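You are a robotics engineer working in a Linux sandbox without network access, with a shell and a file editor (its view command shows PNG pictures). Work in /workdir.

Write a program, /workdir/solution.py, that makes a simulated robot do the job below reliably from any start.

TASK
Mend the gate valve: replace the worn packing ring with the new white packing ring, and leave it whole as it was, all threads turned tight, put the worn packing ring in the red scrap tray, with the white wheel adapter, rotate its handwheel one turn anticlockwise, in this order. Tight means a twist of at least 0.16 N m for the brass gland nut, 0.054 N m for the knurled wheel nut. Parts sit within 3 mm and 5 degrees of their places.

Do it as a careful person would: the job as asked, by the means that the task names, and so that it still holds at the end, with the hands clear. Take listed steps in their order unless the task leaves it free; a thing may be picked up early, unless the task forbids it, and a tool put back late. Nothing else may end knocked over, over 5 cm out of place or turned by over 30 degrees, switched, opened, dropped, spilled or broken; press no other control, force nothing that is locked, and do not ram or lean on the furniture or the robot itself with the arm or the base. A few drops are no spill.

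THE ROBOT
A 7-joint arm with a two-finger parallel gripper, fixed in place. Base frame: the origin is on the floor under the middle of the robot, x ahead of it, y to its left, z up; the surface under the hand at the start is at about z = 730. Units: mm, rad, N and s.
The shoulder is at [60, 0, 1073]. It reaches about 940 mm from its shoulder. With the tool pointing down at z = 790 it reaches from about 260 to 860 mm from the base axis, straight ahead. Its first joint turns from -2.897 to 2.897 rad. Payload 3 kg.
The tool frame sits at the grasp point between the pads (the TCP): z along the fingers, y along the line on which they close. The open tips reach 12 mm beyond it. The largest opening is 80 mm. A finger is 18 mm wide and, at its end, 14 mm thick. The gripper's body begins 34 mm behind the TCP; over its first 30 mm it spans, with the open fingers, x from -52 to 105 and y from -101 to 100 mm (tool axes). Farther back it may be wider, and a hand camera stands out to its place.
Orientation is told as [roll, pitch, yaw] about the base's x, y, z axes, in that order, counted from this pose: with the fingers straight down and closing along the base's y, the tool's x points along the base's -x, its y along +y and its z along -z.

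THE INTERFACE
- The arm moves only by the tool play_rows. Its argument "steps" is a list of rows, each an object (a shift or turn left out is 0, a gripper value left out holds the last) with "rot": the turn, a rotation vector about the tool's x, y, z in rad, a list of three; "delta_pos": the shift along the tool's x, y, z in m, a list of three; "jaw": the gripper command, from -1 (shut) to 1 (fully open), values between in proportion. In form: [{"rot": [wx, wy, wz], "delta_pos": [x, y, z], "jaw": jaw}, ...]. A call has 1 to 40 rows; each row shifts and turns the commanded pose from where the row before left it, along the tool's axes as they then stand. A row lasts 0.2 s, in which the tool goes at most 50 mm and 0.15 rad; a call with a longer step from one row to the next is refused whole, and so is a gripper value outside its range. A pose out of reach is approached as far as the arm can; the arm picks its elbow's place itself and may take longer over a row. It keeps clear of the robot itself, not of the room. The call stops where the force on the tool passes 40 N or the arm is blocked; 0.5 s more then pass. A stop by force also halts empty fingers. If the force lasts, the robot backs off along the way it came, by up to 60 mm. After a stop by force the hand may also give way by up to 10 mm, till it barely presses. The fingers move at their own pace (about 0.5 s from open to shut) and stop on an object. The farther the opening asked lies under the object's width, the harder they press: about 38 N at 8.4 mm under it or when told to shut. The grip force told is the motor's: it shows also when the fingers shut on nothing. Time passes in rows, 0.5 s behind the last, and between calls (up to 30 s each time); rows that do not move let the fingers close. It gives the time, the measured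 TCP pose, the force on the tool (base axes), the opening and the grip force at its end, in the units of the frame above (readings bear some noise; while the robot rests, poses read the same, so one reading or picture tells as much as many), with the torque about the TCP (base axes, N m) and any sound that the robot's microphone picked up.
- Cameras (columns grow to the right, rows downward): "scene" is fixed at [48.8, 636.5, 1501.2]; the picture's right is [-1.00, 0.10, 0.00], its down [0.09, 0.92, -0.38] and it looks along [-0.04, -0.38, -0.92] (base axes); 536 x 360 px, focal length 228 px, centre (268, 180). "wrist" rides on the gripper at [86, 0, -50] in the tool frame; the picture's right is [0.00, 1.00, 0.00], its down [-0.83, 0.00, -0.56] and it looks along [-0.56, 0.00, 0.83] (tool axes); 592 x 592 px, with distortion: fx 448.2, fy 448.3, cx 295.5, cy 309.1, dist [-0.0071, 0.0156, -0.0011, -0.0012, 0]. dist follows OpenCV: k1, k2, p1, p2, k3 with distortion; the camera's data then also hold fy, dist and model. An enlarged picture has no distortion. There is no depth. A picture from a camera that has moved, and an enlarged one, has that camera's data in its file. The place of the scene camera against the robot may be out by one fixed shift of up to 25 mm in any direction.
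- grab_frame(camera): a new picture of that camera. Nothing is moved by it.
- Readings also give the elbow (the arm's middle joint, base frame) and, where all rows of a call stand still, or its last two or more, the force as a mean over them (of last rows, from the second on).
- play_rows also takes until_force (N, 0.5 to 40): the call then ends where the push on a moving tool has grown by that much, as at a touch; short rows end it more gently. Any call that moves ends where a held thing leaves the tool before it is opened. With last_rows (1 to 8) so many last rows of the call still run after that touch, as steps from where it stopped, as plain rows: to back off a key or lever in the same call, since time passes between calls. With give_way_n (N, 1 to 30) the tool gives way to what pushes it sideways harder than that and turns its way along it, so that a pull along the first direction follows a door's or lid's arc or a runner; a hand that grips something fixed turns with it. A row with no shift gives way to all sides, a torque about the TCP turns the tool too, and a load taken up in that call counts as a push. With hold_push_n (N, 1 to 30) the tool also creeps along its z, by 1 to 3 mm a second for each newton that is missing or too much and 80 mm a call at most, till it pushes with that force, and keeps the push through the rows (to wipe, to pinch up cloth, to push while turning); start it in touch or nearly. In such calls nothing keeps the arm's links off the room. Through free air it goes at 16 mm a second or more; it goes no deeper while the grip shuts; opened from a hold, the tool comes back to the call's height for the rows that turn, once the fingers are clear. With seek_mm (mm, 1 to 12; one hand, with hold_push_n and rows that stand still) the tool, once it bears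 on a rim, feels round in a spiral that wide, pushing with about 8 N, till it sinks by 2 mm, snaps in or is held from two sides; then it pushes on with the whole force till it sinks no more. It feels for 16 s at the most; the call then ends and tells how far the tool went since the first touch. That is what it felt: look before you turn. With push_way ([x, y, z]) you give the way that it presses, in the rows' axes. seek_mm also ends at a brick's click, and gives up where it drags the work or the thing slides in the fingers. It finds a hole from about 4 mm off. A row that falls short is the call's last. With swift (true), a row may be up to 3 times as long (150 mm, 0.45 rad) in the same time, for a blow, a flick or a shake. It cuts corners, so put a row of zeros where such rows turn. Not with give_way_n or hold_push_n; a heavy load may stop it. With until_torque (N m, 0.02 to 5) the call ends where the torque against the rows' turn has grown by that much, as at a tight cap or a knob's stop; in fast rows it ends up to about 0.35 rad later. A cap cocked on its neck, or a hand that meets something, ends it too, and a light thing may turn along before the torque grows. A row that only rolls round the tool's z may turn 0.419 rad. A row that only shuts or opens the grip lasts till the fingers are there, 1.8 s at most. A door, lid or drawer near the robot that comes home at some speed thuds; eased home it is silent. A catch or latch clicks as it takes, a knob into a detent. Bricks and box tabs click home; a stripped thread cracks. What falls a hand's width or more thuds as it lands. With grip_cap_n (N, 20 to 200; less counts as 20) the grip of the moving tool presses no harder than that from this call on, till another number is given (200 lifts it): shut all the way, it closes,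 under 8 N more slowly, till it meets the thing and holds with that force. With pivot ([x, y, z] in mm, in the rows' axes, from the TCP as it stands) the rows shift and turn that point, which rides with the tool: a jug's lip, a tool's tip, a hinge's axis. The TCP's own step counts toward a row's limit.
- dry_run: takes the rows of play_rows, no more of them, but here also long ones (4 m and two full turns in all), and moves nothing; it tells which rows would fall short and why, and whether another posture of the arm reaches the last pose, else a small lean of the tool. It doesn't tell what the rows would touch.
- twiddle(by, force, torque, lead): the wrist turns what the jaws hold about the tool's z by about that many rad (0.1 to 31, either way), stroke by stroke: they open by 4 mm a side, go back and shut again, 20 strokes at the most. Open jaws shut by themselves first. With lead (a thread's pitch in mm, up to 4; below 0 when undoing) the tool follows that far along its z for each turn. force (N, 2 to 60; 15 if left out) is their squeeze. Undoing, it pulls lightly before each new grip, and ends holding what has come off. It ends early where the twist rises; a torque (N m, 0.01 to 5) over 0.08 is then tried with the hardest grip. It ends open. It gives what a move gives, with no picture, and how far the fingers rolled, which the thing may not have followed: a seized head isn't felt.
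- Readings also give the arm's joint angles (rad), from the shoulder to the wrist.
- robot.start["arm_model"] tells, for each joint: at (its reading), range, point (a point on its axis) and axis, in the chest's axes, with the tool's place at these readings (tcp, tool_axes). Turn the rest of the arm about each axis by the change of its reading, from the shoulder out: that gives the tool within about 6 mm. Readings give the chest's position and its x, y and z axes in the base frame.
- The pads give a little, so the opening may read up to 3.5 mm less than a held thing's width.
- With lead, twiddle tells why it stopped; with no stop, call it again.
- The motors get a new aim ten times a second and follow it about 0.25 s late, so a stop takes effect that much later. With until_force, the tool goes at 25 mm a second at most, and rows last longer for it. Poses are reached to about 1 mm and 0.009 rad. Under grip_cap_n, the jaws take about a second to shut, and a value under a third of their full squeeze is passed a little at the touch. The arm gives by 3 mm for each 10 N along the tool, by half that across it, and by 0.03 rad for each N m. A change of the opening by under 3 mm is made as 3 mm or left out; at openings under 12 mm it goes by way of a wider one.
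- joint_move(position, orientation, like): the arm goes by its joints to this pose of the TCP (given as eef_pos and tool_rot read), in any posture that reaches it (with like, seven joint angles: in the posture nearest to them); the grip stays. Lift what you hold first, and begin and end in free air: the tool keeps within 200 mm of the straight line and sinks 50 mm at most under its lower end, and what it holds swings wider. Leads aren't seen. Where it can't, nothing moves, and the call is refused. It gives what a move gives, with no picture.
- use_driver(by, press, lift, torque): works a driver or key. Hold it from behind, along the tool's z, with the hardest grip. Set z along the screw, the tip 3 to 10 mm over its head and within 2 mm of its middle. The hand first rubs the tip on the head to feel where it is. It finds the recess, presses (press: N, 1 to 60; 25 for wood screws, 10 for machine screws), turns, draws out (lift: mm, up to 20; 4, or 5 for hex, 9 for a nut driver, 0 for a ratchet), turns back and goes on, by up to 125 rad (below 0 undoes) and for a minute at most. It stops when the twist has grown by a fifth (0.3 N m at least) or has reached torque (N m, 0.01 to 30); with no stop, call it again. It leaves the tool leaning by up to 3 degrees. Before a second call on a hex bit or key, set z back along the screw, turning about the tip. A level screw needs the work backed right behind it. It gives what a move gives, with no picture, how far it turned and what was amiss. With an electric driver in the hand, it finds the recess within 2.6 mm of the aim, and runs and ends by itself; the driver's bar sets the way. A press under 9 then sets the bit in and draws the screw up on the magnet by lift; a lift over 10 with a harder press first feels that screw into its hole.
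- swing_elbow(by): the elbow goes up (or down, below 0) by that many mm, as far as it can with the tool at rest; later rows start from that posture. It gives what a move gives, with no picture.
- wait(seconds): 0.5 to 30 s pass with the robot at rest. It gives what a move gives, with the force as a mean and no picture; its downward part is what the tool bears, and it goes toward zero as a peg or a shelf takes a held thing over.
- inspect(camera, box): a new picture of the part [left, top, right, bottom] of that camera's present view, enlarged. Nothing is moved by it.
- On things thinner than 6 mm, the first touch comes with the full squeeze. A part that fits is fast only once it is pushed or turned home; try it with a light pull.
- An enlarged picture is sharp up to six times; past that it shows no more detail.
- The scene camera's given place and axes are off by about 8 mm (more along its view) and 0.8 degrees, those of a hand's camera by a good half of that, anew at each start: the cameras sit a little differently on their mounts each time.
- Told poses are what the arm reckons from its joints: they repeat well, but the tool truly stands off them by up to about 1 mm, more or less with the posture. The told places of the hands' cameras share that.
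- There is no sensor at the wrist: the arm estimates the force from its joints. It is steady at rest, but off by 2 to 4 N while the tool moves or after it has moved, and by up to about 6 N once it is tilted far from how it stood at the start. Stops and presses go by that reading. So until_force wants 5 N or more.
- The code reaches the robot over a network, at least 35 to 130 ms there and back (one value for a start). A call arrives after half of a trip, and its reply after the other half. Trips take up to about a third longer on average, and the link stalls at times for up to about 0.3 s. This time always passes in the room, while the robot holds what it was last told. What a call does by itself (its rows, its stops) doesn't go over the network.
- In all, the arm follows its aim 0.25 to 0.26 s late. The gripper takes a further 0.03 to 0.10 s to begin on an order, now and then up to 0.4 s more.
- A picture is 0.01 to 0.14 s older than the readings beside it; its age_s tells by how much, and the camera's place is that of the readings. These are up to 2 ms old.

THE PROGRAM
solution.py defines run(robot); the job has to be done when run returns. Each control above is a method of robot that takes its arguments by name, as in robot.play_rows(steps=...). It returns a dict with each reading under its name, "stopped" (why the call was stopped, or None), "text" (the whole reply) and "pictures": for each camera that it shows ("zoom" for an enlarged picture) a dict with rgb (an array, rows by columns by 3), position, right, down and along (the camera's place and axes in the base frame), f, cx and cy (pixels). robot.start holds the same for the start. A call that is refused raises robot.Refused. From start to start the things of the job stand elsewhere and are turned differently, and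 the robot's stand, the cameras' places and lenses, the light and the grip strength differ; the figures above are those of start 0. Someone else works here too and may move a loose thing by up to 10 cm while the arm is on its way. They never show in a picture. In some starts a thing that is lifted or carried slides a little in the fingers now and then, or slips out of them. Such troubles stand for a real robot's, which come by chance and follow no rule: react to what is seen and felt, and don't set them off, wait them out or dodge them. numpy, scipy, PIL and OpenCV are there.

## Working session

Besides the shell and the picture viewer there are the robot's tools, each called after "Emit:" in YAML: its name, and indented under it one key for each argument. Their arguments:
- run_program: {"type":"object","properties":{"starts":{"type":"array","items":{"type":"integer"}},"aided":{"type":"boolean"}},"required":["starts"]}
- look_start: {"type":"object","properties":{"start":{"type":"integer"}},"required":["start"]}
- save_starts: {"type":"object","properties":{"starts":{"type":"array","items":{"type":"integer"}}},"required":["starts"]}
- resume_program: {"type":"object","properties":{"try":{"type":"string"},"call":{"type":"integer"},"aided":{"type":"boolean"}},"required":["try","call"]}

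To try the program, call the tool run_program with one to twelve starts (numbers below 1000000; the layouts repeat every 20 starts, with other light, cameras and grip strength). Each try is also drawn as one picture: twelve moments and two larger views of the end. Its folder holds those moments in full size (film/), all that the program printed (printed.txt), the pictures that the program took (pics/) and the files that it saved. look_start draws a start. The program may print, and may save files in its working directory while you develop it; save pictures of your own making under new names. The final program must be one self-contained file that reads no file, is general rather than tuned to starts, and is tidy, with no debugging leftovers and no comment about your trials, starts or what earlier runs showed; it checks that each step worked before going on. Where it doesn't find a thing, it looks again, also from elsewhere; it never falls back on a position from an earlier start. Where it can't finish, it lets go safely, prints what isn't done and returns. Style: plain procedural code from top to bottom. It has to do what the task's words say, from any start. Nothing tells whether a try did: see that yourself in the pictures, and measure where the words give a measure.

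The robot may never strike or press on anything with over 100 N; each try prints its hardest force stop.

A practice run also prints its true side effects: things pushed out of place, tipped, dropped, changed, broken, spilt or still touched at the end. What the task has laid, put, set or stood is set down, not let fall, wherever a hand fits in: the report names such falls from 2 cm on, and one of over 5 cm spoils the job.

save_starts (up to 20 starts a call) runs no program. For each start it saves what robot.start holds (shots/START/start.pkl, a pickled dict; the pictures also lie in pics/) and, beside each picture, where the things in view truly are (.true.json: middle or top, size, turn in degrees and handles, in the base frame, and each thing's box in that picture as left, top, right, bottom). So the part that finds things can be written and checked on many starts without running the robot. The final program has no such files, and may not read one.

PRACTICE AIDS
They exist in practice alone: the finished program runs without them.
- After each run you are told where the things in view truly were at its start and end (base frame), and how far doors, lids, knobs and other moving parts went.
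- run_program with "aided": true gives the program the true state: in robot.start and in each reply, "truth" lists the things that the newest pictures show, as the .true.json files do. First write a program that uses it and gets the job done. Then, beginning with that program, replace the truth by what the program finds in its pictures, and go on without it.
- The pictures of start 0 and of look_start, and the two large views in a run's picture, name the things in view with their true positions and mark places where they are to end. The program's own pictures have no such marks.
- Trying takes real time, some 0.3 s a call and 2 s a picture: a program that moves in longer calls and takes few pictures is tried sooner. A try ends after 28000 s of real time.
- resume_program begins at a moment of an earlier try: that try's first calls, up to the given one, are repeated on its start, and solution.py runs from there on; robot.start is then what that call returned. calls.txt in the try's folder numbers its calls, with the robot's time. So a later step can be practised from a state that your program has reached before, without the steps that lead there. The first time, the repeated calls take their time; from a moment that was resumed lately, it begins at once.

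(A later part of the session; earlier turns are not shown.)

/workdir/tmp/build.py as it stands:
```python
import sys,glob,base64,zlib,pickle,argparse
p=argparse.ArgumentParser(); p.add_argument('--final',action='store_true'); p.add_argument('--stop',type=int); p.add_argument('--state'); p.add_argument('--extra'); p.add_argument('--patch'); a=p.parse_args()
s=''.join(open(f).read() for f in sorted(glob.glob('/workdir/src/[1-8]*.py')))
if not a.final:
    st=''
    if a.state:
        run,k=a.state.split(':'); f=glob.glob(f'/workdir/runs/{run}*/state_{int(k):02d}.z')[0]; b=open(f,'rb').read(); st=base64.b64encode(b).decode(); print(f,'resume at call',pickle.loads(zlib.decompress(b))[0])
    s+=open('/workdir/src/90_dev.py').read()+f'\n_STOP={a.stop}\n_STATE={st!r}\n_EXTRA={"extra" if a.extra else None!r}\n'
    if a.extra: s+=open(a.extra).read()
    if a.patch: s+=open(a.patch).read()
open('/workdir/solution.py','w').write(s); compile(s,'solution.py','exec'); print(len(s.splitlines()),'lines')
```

```bash
cd /workdir && for s in 1 2 8; do echo == $s; grep -E "TQ|twiddle|PULL|crack|PRINT" runs/028_start$s/log.txt | cut -c1-330; done
```

```text
== 1
[55] TQ before [('brass gla', -90.0, 811.0), ('red pract', -90.0, 850.0), ('knurled w', -90.0, 859.0)] []
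[59] TQ loose [('brass gla', -90.0, 811.0), ('red pract', -90.0, 850.0), ('knurled w', -48.0, 859.0)] []
[60]     twiddle {'by': 3.0, 'force': 20, 'lead': 1.0, 'torque': 0.03} t 77.5 [445.6, 80.2, 875.2] [-0.002, 0.0, 0.609] F [-0.3, -1.7, -0.7] Tz 0.11 w 27.7  0.367 2 [ 0.2 -0.1  0.   2.7 -0.   0.4 -0.4] stop: the twist at the wrist rose to the torque asked for
[64] TQ after 0.03 [('brass gla', -90.0, 811.0), ('red pract', -90.0, 850.0), ('knurled w', -73.0, 859.0)] [0.0]
[78] TQ before [('brass gla', -90.0, 811.0), ('red pract', -90.0, 850.0), ('knurled w', -73.0, 859.0)] []
[82] TQ loose [('brass gla', -90.0, 811.0), ('red pract', -90.0, 850.0), ('knurled w', -27.0, 859.0)] []
[83]     twiddle {'by': 3.0, 'force': 20, 'lead': 1.0, 'torque': 0.054} t 110.2 [444.7, 79.5, 875.4] [0.004, 0.002, 1.007] F [-2.0, -0.2, -1.2] Tz -0.05 w 28.1  0.733 2 [ 0.2 -0.1  0.   2.7  0.   0.4 -0.8] stop: the twist at the wrist rose to the torque asked for
[87] TQ after 0.054 [('brass gla', -90.0, 811.0), ('red pract', -90.0, 850.0), ('knurled w', -79.0, 859.0)] [0.0]
[101] TQ before [('brass gla', -90.0, 811.0), ('red pract', -90.0, 850.0), ('knurled w', -79.0, 859.0)] []
[105] TQ loose [('brass gla', -90.0, 811.0), ('red pract', -90.0, 850.0), ('knurled w', -33.0, 859.0)] []
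[106]     twiddle {'by': 3.0, 'force': 20, 'lead': 1.0, 'torque': 0.09} t 144.3 [444.8, 79.8, 874.6] [0.0, 0.0, -0.341] F [-2.0, -1.1, -2.2] Tz -0.02 w 27.7  1.1 3 [ 0.1 -0.1  0.1  2.8  0.   0.4  0.5] stop: the twist at the wrist rose to the torque asked for
[110] TQ after 0.09 [('brass gla', -90.0, 811.0), ('red pract', -90.0, 850.0), ('knurled w', -90.0, 859.0)] [0.0]
[120] TQ before [('brass gla', -90.0, 811.0), ('red pract', -90.0, 850.0), ('knurled w', -90.0, 859.0)] []
[124] TQ loose [('brass gla', -90.0, 811.0), ('red pract', -90.0, 850.0), ('knurled w', -49.0, 859.0)] []
[125]     twiddle {'by': 3.0, 'force': 20, 'lead': 1.0, 'torque': 0.13} t 175.7 [444.7, 79.4, 875.0] [0.002, 0.002, 0.921] F [-1.6, -1.0, -0.4] Tz -0.04 w 27.7  0.925 2 [ 0.2 -0.1  0.   2.8  0.   0.4 -0.7] stop: the twist at the wrist rose to the torque asked for
[129] TQ after 0.13 [('brass gla', -90.0, 811.0), ('red pract', -90.0, 850.0), ('knurled w', -90.0, 859.0)] [-0.0]
[137] TQ before [('brass gla', -90.0, 811.0), ('red pract', -90.0, 850.0), ('knurled w', -90.0, 859.0)] []
[141] TQ loose [('brass gla', -90.0, 811.0), ('red pract', -90.0, 850.0), ('knurled w', -49.0, 859.0)] []
[142]     twiddle {'by': 3.0, 'force': 20, 'lead': 1.0, 'torque': 0.2} t 208.4 [445.4, 79.9, 875.2] [0.0, 0.002, 0.101] F [-1.3, -1.1, -1.0] Tz -0.02 w 27.4  3.002 3 [ 0.1 -0.1  0.1  2.7  0.   0.4  0.1] stop: 
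[146] TQ after 0.2 [('brass gla', -90.0, 811.0), ('red pract', -90.0, 850.0), ('knurled w', -90.0, 859.0)] [0.0]
[162] PULL gain 0.0 [8.8, -5.1, -11.5] w 16.9 [ 0.2 -0.1  0.   2.8 -0.   0.4 -2.4] [ 0.96 -0.53  4.28]
[172] PULL gain 0.0 [3.7, -2.5, -10.7] w 16.9 [ 0.2 -0.1  0.   2.8 -0.   0.4 -2.4] [ 0.36 -0.33  3.98]
[182] PULL gain 0.1 [6.8, -0.9, -12.8] w 16.9 [ 0.2 -0.1 -0.   2.8 -0.   0.4 -2.4] [ 0.86 -0.53  5.28]
[192] PULL gain 0.0 [1.7, -2.1, -12.6] w 16.9 [ 0.2 -0.1 -0.   2.8  0.   0.4 -2.4] [-0.34 -0.23  4.98]
[202] PULL gain 0.0 [1.9, -0.3, -11.4] w 16.9 [ 0.2 -0.1 -0.   2.8  0.   0.4 -2.4] [-0.04  0.07  5.68]
[208] PULL gain 0.0 [2.8, -2.2, -14.8] w 16.9 [ 0.2 -0.1 -0.   2.8  0.   0.5 -2.4] [ 0.36 -0.23  6.18]
[218] PULL gain 4.0 [0.4, -1.8, -2.5] w 16.9 [ 0.2 -0.1 -0.   2.8  0.   0.5 -2.4] [ 0.06 -0.13 11.38]
[293] PULL gain 0.0 [3.5, -2.1, -13.5] w 23.8 [-0.2  0.1  0.4  2.7 -0.1  0.3 -1.8] [  0.26  -0.43 -33.62]
[303] PULL gain 0.0 [2.2, -1.9, -13.4] w 23.8 [-0.2  0.1  0.3  2.7 -0.1  0.3 -1.9] [ -0.14   0.07 -32.92]
[313] PULL gain 0.0 [0.1, -4.7, -11.8] w 23.8 [-0.1  0.1  0.3  2.7 -0.1  0.3 -1.9] [  0.16  -0.43 -31.42]
[322] PULL gain 0.1 [3.3, -0.8, -12.7] w 23.8 [-0.1  0.1  0.3  2.7 -0.   0.3 -1.9] [  0.06  -0.03 -30.72]
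[331] PULL gain 0.0 [2.0, -4.4, -13.2] w 23.8 [-0.1  0.1  0.3  2.7 -0.   0.3 -1.9] [  0.36  -0.73 -30.42]
[341] PULL gain 3.0 [-2.3, 0.3, -3.6] w 23.8 [-0.1  0.   0.2  2.7 -0.   0.4 -1.9] [  0.16  -0.03 -25.92]
[361] PRINT end
[361] {'play_rows': 461, 'grab_frame': 11, 'inspect': 56, 'swing_elbow': 3, 'twiddle': 96, 'wait': 6}
== 2
[56] TQ before [('brass gla', -45.0, 811.0), ('red pract', -45.0, 850.0), ('knurled w', -45.0, 859.0)] []
[60] TQ loose [('brass gla', -45.0, 811.0), ('red pract', -45.0, 850.0), ('knurled w', 0.0, 859.0)] []
[61]     twiddle {'by': 3.0, 'force': 20, 'lead': 1.0, 'torque': 0.03} t 74.4 [363.4, 548.7, 875.9] [-0.001, 0.002, 1.426] F [0.1, 0.9, -0.1] Tz -0.02 w 27.8  0.384 2 [ 1.1  0.5 -0.1  1.9  0.   0.7 -0.4] stop: the twist at the wrist rose to the torque asked for
[65] TQ after 0.03 [('brass gla', -45.0, 811.0), ('red pract', -45.0, 850.0), ('knurled w', -26.0, 859.0)] [0.0]
[79] TQ before [('brass gla', -45.0, 811.0), ('red pract', -45.0, 850.0), ('knurled w', -26.0, 859.0)] []
[83] TQ loose [('brass gla', -45.0, 811.0), ('red pract', -45.0, 850.0), ('knurled w', 20.0, 859.0)] []
[84]     twiddle {'by': 3.0, 'force': 20, 'lead': 1.0, 'torque': 0.054} t 106.0 [363.1, 548.3, 876.4] [-0.007, -0.002, 1.679] F [0.8, 0.6, 0.9] Tz 0.07 w 28.3  0.733 2 [ 1.   0.5  0.   1.9 -0.   0.7 -0.6] stop: the twist at the wrist rose to the torque asked for
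[88] TQ after 0.054 [('brass gla', -45.0, 811.0), ('red pract', -45.0, 850.0), ('knurled w', -35.0, 859.0)] [0.0]
[94] TQ before [('brass gla', -45.0, 811.0), ('red pract', -45.0, 850.0), ('knurled w', -35.0, 859.0)] []
[98] TQ loose [('brass gla', -45.0, 811.0), ('red pract', -45.0, 850.0), ('knurled w', 11.0, 859.0)] []
[99]     twiddle {'by': 3.0, 'force': 20, 'lead': 1.0, 'torque': 0.09} t 131.4 [363.4, 548.9, 876.7] [-0.002, 0.003, 1.63] F [-1.7, 0.3, 0.0] Tz 0.12 w 27.8  0.733 2 [ 1.   0.5  0.1  1.9 -0.1  0.7 -0.5] stop: the twist at the wrist rose to the torque asked for
[103] TQ after 0.09 [('brass gla', -45.0, 811.0), ('red pract', -45.0, 850.0), ('knurled w', -45.0, 859.0)] [-0.0]
[117] TQ before [('brass gla', -45.0, 811.0), ('red pract', -45.0, 850.0), ('knurled w', -45.0, 859.0)] []
[121] TQ loose [('brass gla', -45.0, 811.0), ('red pract', -45.0, 850.0), ('knurled w', 0.0, 859.0)] []
[122]     twiddle {'by': 3.0, 'force': 20, 'lead': 1.0, 'torque': 0.13} t 165.4 [363.2, 547.9, 876.6] [0.001, 0.003, 1.077] F [0.9, 0.1, -1.1] Tz 0.15 w 27.6  1.047 2 [ 1.   0.5  0.   1.9 -0.   0.7 -0. ] stop: the twist at the wrist rose to the torque asked for
[126] TQ after 0.13 [('brass gla', -45.0, 811.0), ('red pract', -45.0, 850.0), ('knurled w', -45.0, 859.0)] [0.0]
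[140] TQ before [('brass gla', -45.0, 811.0), ('red pract', -45.0, 850.0), ('knurled w', -45.0, 859.0)] []
[144] TQ loose [('brass gla', -45.0, 811.0), ('red pract', -45.0, 850.0), ('knurled w', 0.0, 859.0)] []
[145]     twiddle {'by': 3.0, 'force': 20, 'lead': 1.0, 'torque': 0.2} t 191.7 [363.4, 548.3, 875.9] [-0.002, 0.0, -1.139] F [-0.1, 1.3, 0.0] Tz 0.14 w 27.4  3.002 2 [ 1.4  0.5 -0.3  1.9  0.2  0.7  2.1] stop: 
[149] TQ after 0.2 [('brass gla', -45.0, 811.0), ('red pract', -45.0, 850.0), ('knurled w', -45.0, 859.0)] [-0.0]
[165] PULL gain 0.0 [5.9, 5.9, -6.6] w 16.6 [ 0.6  0.5  0.5  1.9 -0.3  0.8 -2.1] [ 0.58 -0.02  4.19]
[175] PULL gain 0.0 [3.2, 0.4, -8.8] w 16.6 [ 0.6  0.5  0.5  1.9 -0.4  0.8 -2.1] [-0.02 -0.12  3.79]
[185] PULL gain 0.0 [5.1, 5.6, -8.3] w 16.6 [ 0.6  0.5  0.5  1.9 -0.4  0.8 -2.1] [ 0.78 -0.02  4.09]
[195] PULL gain 0.0 [0.5, -2.4, -8.4] w 16.6 [ 0.6  0.5  0.5  1.9 -0.4  0.8 -2.1] [-0.12 -0.32  5.49]
[205] PULL gain 0.0 [-2.1, -0.6, -8.4] w 16.6 [ 0.6  0.5  0.5  1.9 -0.4  0.8 -2.1] [-0.02 -0.22  6.69]
[215] PULL gain 0.0 [4.4, 1.6, -5.3] w 16.6 [ 0.6  0.5  0.5  1.9 -0.4  0.8 -2.1] [0.78 0.28 5.99]
[225] PULL gain 3.5 [0.6, 1.4, -0.5] w 16.6 [ 0.6  0.5  0.5  1.9 -0.4  0.8 -2.1] [-0.02  0.18 10.79]
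[296] PULL gain 0.0 [0.6, 1.8, -9.3] w 23.5 [ 0.3  0.8  0.8  1.9 -0.7  0.8 -2.4] [  0.38  -0.02 -32.41]
[306] PULL gain 0.0 [-0.8, -2.1, -7.0] w 23.5 [ 0.3  0.7  0.8  1.9 -0.7  0.8 -2.4] [  0.18  -0.32 -31.41]
[316] PULL gain 0.0 [0.0, 8.6, -7.7] w 23.5 [ 0.3  0.8  0.8  1.9 -0.7  0.8 -2.4] [  0.78   0.28 -31.41]
[326] PULL gain 0.0 [1.4, -1.0, -7.0] w 23.5 [ 0.3  0.7  0.8  1.9 -0.7  0.8 -2.4] [  0.38  -0.12 -29.71]
[336] PULL gain 0.0 [3.1, -0.8, -6.1] w 23.5 [ 0.3  0.8  0.8  1.9 -0.7  0.8 -2.4] [ -0.02  -0.32 -29.41]
[346] PULL gain 0.0 [0.9, -0.1, -8.3] w 23.5 [ 0.3  0.8  0.8  1.9 -0.7  0.8 -2.4] [  0.68   0.08 -28.81]
[353] PULL gain 3.6 [1.2, 1.5, -2.0] w 23.5 [ 0.3  0.7  0.8  1.9 -0.7  0.8 -2.4] [ -0.02   0.48 -24.61]
[374] PRINT end
[374] {'play_rows': 482, 'grab_frame': 10, 'inspect': 55, 'twiddle': 82, 'wait': 4}
== 8
[60] PULL gain 0.0 [2.1, 3.4, -10.2] w 17.1 [ 0.5  0.2  0.5  2.4 -0.2  0.6 -2.2] [-0.27  0.12  3.51]
[70] PULL gain 0.0 [3.8, 1.0, -9.1] w 17.1 [ 0.4  0.2  0.5  2.4 -0.2  0.6 -2.2] [0.03 0.02 3.21]
[80] PULL gain 0.0 [2.2, 3.8, -10.0] w 16.9 [ 0.4  0.2  0.5  2.4 -0.2  0.6 -2.2] [-0.27 -0.08  4.51]
[90] PULL gain 0.0 [1.3, 1.4, -10.8] w 16.9 [ 0.5  0.2  0.4  2.4 -0.2  0.6 -2.2] [ 0.13 -0.08  4.71]
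[100] PULL gain 0.1 [-2.5, 2.6, -8.3] w 16.9 [ 0.4  0.2  0.5  2.4 -0.2  0.6 -2.2] [-1.07 -0.38  5.51]
[110] PULL gain 3.6 [-0.5, 1.1, -1.2] w 17.1 [ 0.4  0.2  0.5  2.4 -0.2  0.6 -2.2] [ 0.23 -0.08 10.31]
[183] TQ before [('brass gla', -45.0, 811.0), ('red pract', -88.0, 730.0), ('knurled w', 164.0, 730.0)] []
[187] TQ loose [('brass gla', 2.0, 811.0), ('red pract', -88.0, 730.0), ('knurled w', 164.0, 730.0)] []
[188]     twiddle {'by': 3.0, 'force': 30, 'lead': 1.5, 'torque': 0.1} t 241.5 [363.9, 406.4, 839.5] [0.005, 0.006, 1.423] F [0.1, 1.4, -0.3] Tz -0.07 w 37.1  0.733 2 [ 0.3  0.4  0.6  2.4 -0.4  0.5 -0.2] stop: the twist at the wrist rose to the torque asked for
[192] TQ after 0.1 [('brass gla', -54.0, 811.0), ('red pract', -88.0, 730.0), ('knurled w', 164.0, 730.0)] [-0.0]
[204] TQ before [('brass gla', -54.0, 811.0), ('red pract', -88.0, 730.0), ('knurled w', 164.0, 730.0)] []
[208] TQ loose [('brass gla', -7.0, 811.0), ('red pract', -88.0, 730.0), ('knurled w', 164.0, 730.0)] []
[209]     twiddle {'by': 3.0, 'force': 30, 'lead': 1.5, 'torque': 0.16} t 273.6 [363.7, 406.1, 839.0] [0.0, -0.004, 1.297] F [-0.8, 0.7, -0.1] Tz -0.12 w 37.1  0.733 2 [ 0.3  0.4  0.6  2.4 -0.4  0.5 -0.1] stop: the force on the tool passed its limit at 40 N (the readings are from after the stop); the commanded pose is now the me
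[213] TQ after 0.16 [('brass gla', -60.0, 811.0), ('red pract', -88.0, 730.0), ('knurled w', 164.0, 730.0)] [-0.0]
[224] TQ before [('brass gla', -60.0, 811.0), ('red pract', -88.0, 730.0), ('knurled w', 164.0, 730.0)] []
[228] TQ loose [('brass gla', -14.0, 811.0), ('red pract', -88.0, 730.0), ('knurled w', 164.0, 730.0)] []
[229]     twiddle {'by': 3.0, 'force': 30, 'lead': 1.5, 'torque': 0.25} t 304.8 [363.9, 405.9, 839.7] [-0.002, 0.005, 1.591] F [-0.7, 0.0, 0.4] Tz -0.05 w 37.6  0.733 2 [ 0.2  0.4  0.6  2.4 -0.5  0.5 -0.3] stop: the twist at the wrist rose to the torque asked for
[233] TQ after 0.25 [('brass gla', -59.0, 811.0), ('red pract', -88.0, 730.0), ('knurled w', 164.0, 730.0)] [-0.0]
[247] TQ before [('brass gla', -59.0, 811.0), ('red pract', -88.0, 730.0), ('knurled w', 164.0, 730.0)] []
[251] TQ loose [('brass gla', -13.0, 811.0), ('red pract', -88.0, 730.0), ('knurled w', 164.0, 730.0)] []
[252]     twiddle {'by': 3.0, 'force': 30, 'lead': 1.5, 'torque': 0.35} t 339.5 [364.0, 406.7, 838.3] [-0.003, -0.002, 1.375] F [-0.7, 0.2, -0.4] Tz -0.02 w 37.4  0.716 2 [ 0.2  0.4  0.6  2.4 -0.5  0.5 -0.1] stop: the twist at the wrist rose to the torque asked for
[256] TQ after 0.35 [('brass gla', -67.0, 811.0), ('red pract', -88.0, 730.0), ('knurled w', 164.0, 730.0)] [-0.0]
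[270] TQ before [('brass gla', -67.0, 811.0), ('red pract', -88.0, 730.0), ('knurled w', 164.0, 730.0)] []
[274] TQ loose [('brass gla', -21.0, 811.0), ('red pract', -88.0, 730.0), ('knurled w', 164.0, 730.0)] []
[275]     twiddle {'by': 3.0, 'force': 30, 'lead': 1.5, 'torque': 0.5} t 374.9 [364.0, 406.0, 839.2] [0.0, 0.0, 1.408] F [-0.1, 0.4, 0.0] Tz -0.09 w 37.4  0.716 2 [ 0.2  0.4  0.7  2.3 -0.5  0.5 -0.1] stop: the twist at the wrist rose to the torque asked for
[279] TQ after 0.5 [('brass gla', -70.0, 811.0), ('red pract', -88.0, 730.0), ('knurled w', 164.0, 730.0)] [-0.0]
[292] PULL gain 0.0 [0.0, 3.4, -10.7] w 23.6 [-0.2  0.7  1.1  2.3 -0.9  0.7 -1.9] [ -0.17  -0.08 -33.69]
[302] PULL gain 0.0 [1.8, 4.6, -9.6] w 23.6 [-0.2  0.7  1.1  2.3 -0.9  0.7 -2. ] [  0.03   0.22 -32.09]
[312] PULL gain 0.1 [-1.5, 3.9, -7.9] w 23.6 [-0.2  0.7  1.1  2.3 -1.   0.7 -1.9] [ -0.07   0.12 -31.39]
[319] PULL gain 0.0 [-0.9, 0.7, -10.0] w 23.6 [-0.2  0.7  1.1  2.3 -0.9  0.7 -1.9] [ -0.07  -0.08 -30.79]
[325] PULL gain 0.0 [2.2, 3.8, -9.1] w 23.6 [-0.2  0.7  1.1  2.3 -0.9  0.7 -2. ] [  0.23   0.42 -29.99]
[335] PULL gain 0.0 [1.3, 5.6, -9.6] w 23.6 [-0.2  0.7  1.1  2.3 -0.9  0.7 -1.9] [  0.53   0.22 -28.59]
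[345] PULL gain 3.1 [-0.6, 1.0, -1.1] w 23.6 [-0.2  0.7  1.1  2.3 -0.9  0.8 -1.9] [ -0.17   0.42 -25.49]
[363] PRINT end
[363] {'play_rows': 472, 'grab_frame': 12, 'inspect': 59, 'wait': 6, 'twiddle': 111, 'swing_elbow': 4}
```

```bash
cd /workdir && tail -40 runs/028_start3/log.txt | cut -c1-300; tail -12 runs/028_start3/calls.txt | cut -c1-300
```

```text
[64]     play_rows {'grip_cap_n': 200} t 73.8 [444.8, -19.0, 877.4] [-0.002, 0.0, -0.836] F [-2.3, -2.3, 1.3] Tz 0.02 w 16.5     stop: 
[66] PULL gain 0.1 [3.5, -0.7, -9.2] w 16.5 [ 0.1 -0.1 -0.1  2.8 -0.   0.5 -2.3] [ 0.25 -0.01  3.87]
[72]     play_rows {'grip_cap_n': 200} t 83.9 [445.1, -19.5, 878.0] [0.002, 0.002, -0.838] F [0.2, -0.1, 0.2] Tz 0.07 w 16.5     stop: 
[74] PULL gain 0.0 [4.2, 0.3, -10.5] w 16.5 [ 0.1 -0.1 -0.1  2.8 -0.   0.5 -2.3] [-0.15  0.39  4.27]
[82]     play_rows {'grip_cap_n': 200} t 95.6 [445.1, -19.4, 877.5] [-0.002, 0.007, -0.836] F [-1.3, -0.8, 0.0] Tz 0.13 w 16.5     stop: 
[84] PULL gain 0.1 [3.3, 0.0, -11.0] w 16.5 [ 0.1 -0.1 -0.2  2.8 -0.   0.5 -2.3] [0.15 0.09 3.97]
[90]     play_rows {'grip_cap_n': 200} t 107.0 [445.2, -19.7, 878.8] [0.004, 0.004, -0.834] F [0.5, -0.2, -0.1] Tz 0.08 w 16.5     stop: 
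[92] PULL gain 0.0 [5.2, -0.1, -11.0] w 16.5 [ 0.1 -0.1 -0.2  2.8 -0.   0.5 -2.3] [0.05 0.09 5.27]
[100]     play_rows {'grip_cap_n': 200} t 119.8 [445.2, -19.9, 879.7] [-0.003, 0.004, -0.837] F [-2.0, 1.1, 0.6] Tz -0.03 w 16.5     stop: 
[102] PULL gain 3.7 [-0.3, -0.1, -2.1] w 16.5 [ 0.1 -0.1 -0.2  2.8 -0.   0.5 -2.3] [ 0.05 -0.01  9.77]
[104] match nut HELD score 0.96 [445.53 -19.9  900.12] d [-0.38  0.23  0.16] rpy [-0.  -0.1 -1.3] span [3.   3.   0.12] 0.3s ('TRUE', [446.0, -20.0], [885.0, 899.0], -85.0, 0)
[104] park
[106] set_down [585.05 180.41 731.03] -1.4896556991130667 32.7
[112] match nut HELD score 0.86 [585.44 181.09 776.77] d [ 0.03  0.11 -0.05] rpy [  0.3   0.3 -85.3] span [3.   3.   0.12] 0.2s ('TRUE', [585.0, 180.0], [762.0, 776.0], -169.0, 0)
[119]     play_rows {'until_force': 6} t 142.5 [585.7, 180.6, 748.7] [0.004, 0.0, 0.834] F [0.0, -0.5, 0.5] Tz 0.14 w 16.5     stop: stopped in row 10: the force on the tool changed by as much 
[125] match wheel  score 0.69 [445.8  -19.15 859.76] d [ 0.75  0.44 -0.77] rpy [  0.    0.  -29.8] span [1.5 3.5 0. ] 0.3s ('TRUE', [445.0, -20.0], [850.0, 861.0], -90.0, 0) ('STEM', 0.1)
[125] lift_off handwheel
[138]     play_rows {'grip_cap_n': 200} t 163.6 [445.2, -19.6, 864.7] [0.002, 0.003, -0.52] F [-0.3, -1.1, 0.4] Tz 0.05 w 48.7     stop: 
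[139]     play_rows {} t 165.6 [444.8, -19.5, 889.6] [0.002, 0.003, -0.52] F [0.6, -0.8, -1.2] Tz 0.03 w 48.7 pop    stop: 
[140] match wheel HELD score 0.80 [444.47 -19.35 885.12] d [-0.22 -0.36 -0.34] rpy [ -0.1  -0.4 -90.1] span [3.   3.   0.12] 0.3s ('TRUE', [445.0, -20.0], [875.0, 886.0], -90.0, 0) ('STEM', 0.0)
[140] park
[142]     play_rows {} t 169.3 [419.4, -200.0, 926.0] [-0.005, 0.005, -0.955] F [0.1, 0.2, 0.2] Tz 0.16 w 0.0 thud    stop: stopped in row 7: the held thing left the tool; the commanded pose is now the measured one
[143] PRINT job.aim_axes)
    ~~~~~~^^^^^^^^^^^^^^^^^^^^^^^^^^^^^^^^^^^^^^^^^^^^^^^^^^^^^^^^^^^^^^^^^^^^^^^^^^^^^^^^^^^^^^
  File "solution.py", line 498, in travel
    go(job, over(job, to, max(travel_height(job), to[2] - job.bench)), axes, pace=30 if job.held else 45)
    ~~^^^^^^^^^^^^^^^^^^^^^^^^^^^^^^^^^^^^^^^^^^^^^^^^^^^^^^^^^^^^^^^^^^^^^^^^^^^^^^^^^^^^^^^^^^^^^^^^^^^
  File "solution.py", line 1349, in go
    z, a = job.at[2], job.aim[2]; _go(job, to, axes, pace)
                                  ~~~^^^^^^^^^^^^^^^^^^^^^
  File "solution.py", line 458, in go
    stop = follow(job, path_to(job, to, job.aim_axes if axes is None else axes, pace))
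  File "solution.py", line 433, in follow
    check_hold(job)
    ~~~~~~~~~~^^^^^
  File "solution.py", line 564, in check_hold
    raise Mishap(f"the {thing.name} slipped out of the fingers")
<run_path>.Mishap: the handwheel slipped out of the fingers

[143] {'play_rows': 189, 'grab_frame': 7, 'inspect': 27, 'wait': 3}
132 157.4 s play_rows
133 158.8 s play_rows
134 159.6 s play_rows
135 160.4 s play_rows
136 161.2 s play_rows
137 162.1 s play_rows
138 163.6 s play_rows
139 165.6 s play_rows
140 165.7 s inspect
141 167.3 s play_rows
142 169.3 s play_rows
143 170.7 s wait
```

View /workdir/runs/028_start3/film.png

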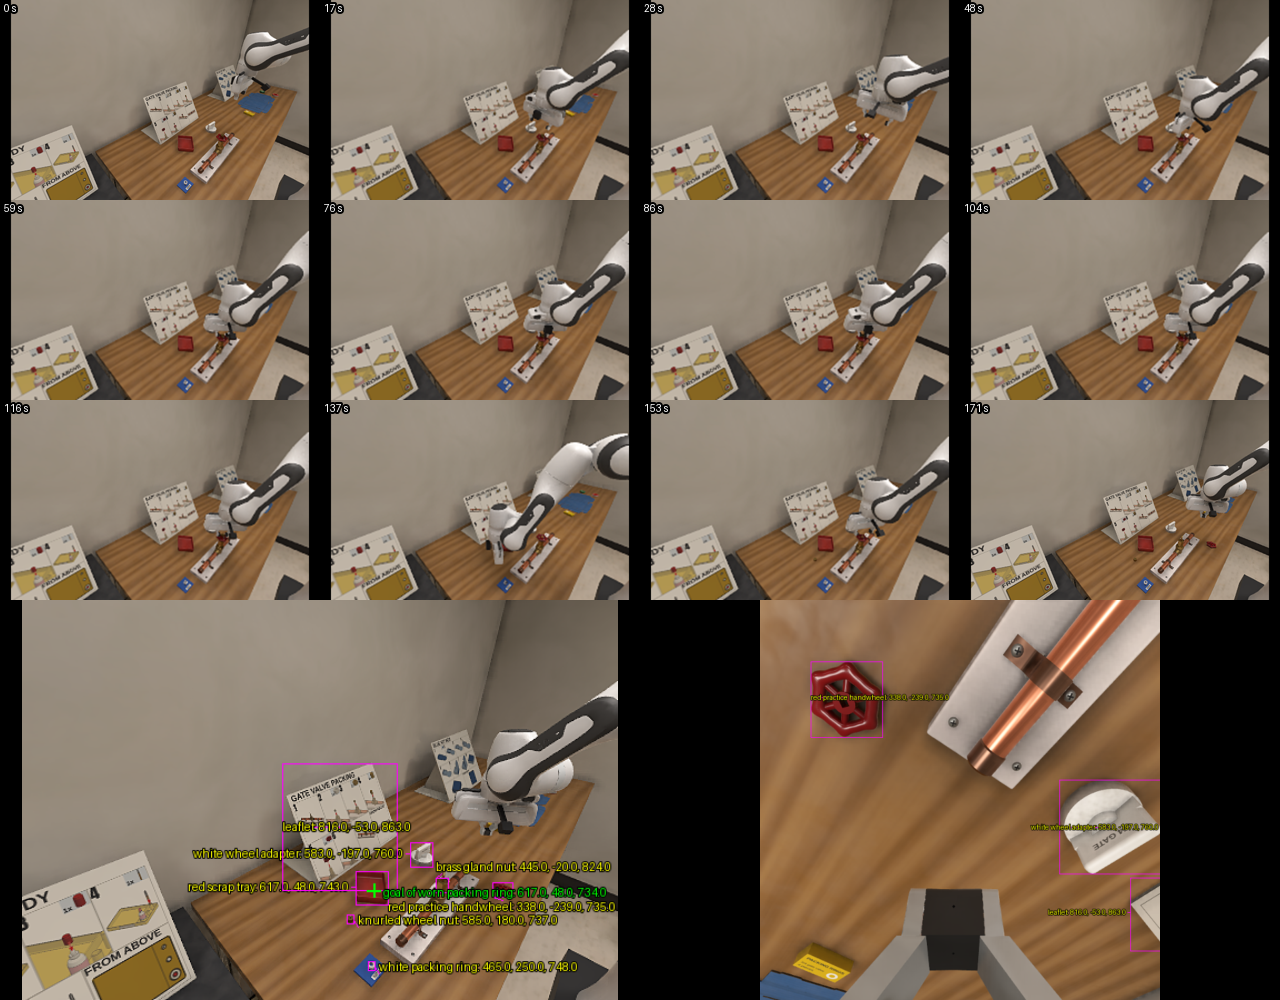

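```bash
cd /workdir && nproc && free -g && grep -n "passed its limit" runs/028_start8/log.txt | cut -c1-260; python3 tmp/build.py
```

```text
2
               total        used        free      shared  buff/cache   available
Mem:               3           0           3           0           0           3
Swap:              0           0           0
71:[207]     play_rows {} t 260.5 [365.0, 406.1, 839.0] [0.003, -0.003, 1.429] F [-0.7, 0.1, -0.5] Tz -0.02 w 29.2     stop: stopped in row 1: the force on the tool passed its limit at 40 N (the readings are from after the stop); the commanded pose is now the 
73:[209]     twiddle {'by': 3.0, 'force': 30, 'lead': 1.5, 'torque': 0.16} t 273.6 [363.7, 406.1, 839.0] [0.0, -0.004, 1.297] F [-0.8, 0.7, -0.1] Tz -0.12 w 37.1  0.733 2 [ 0.3  0.4  0.6  2.4 -0.4  0.5 -0.1] stop: the force on the tool passed its limit at 40 N
1336 lines
```

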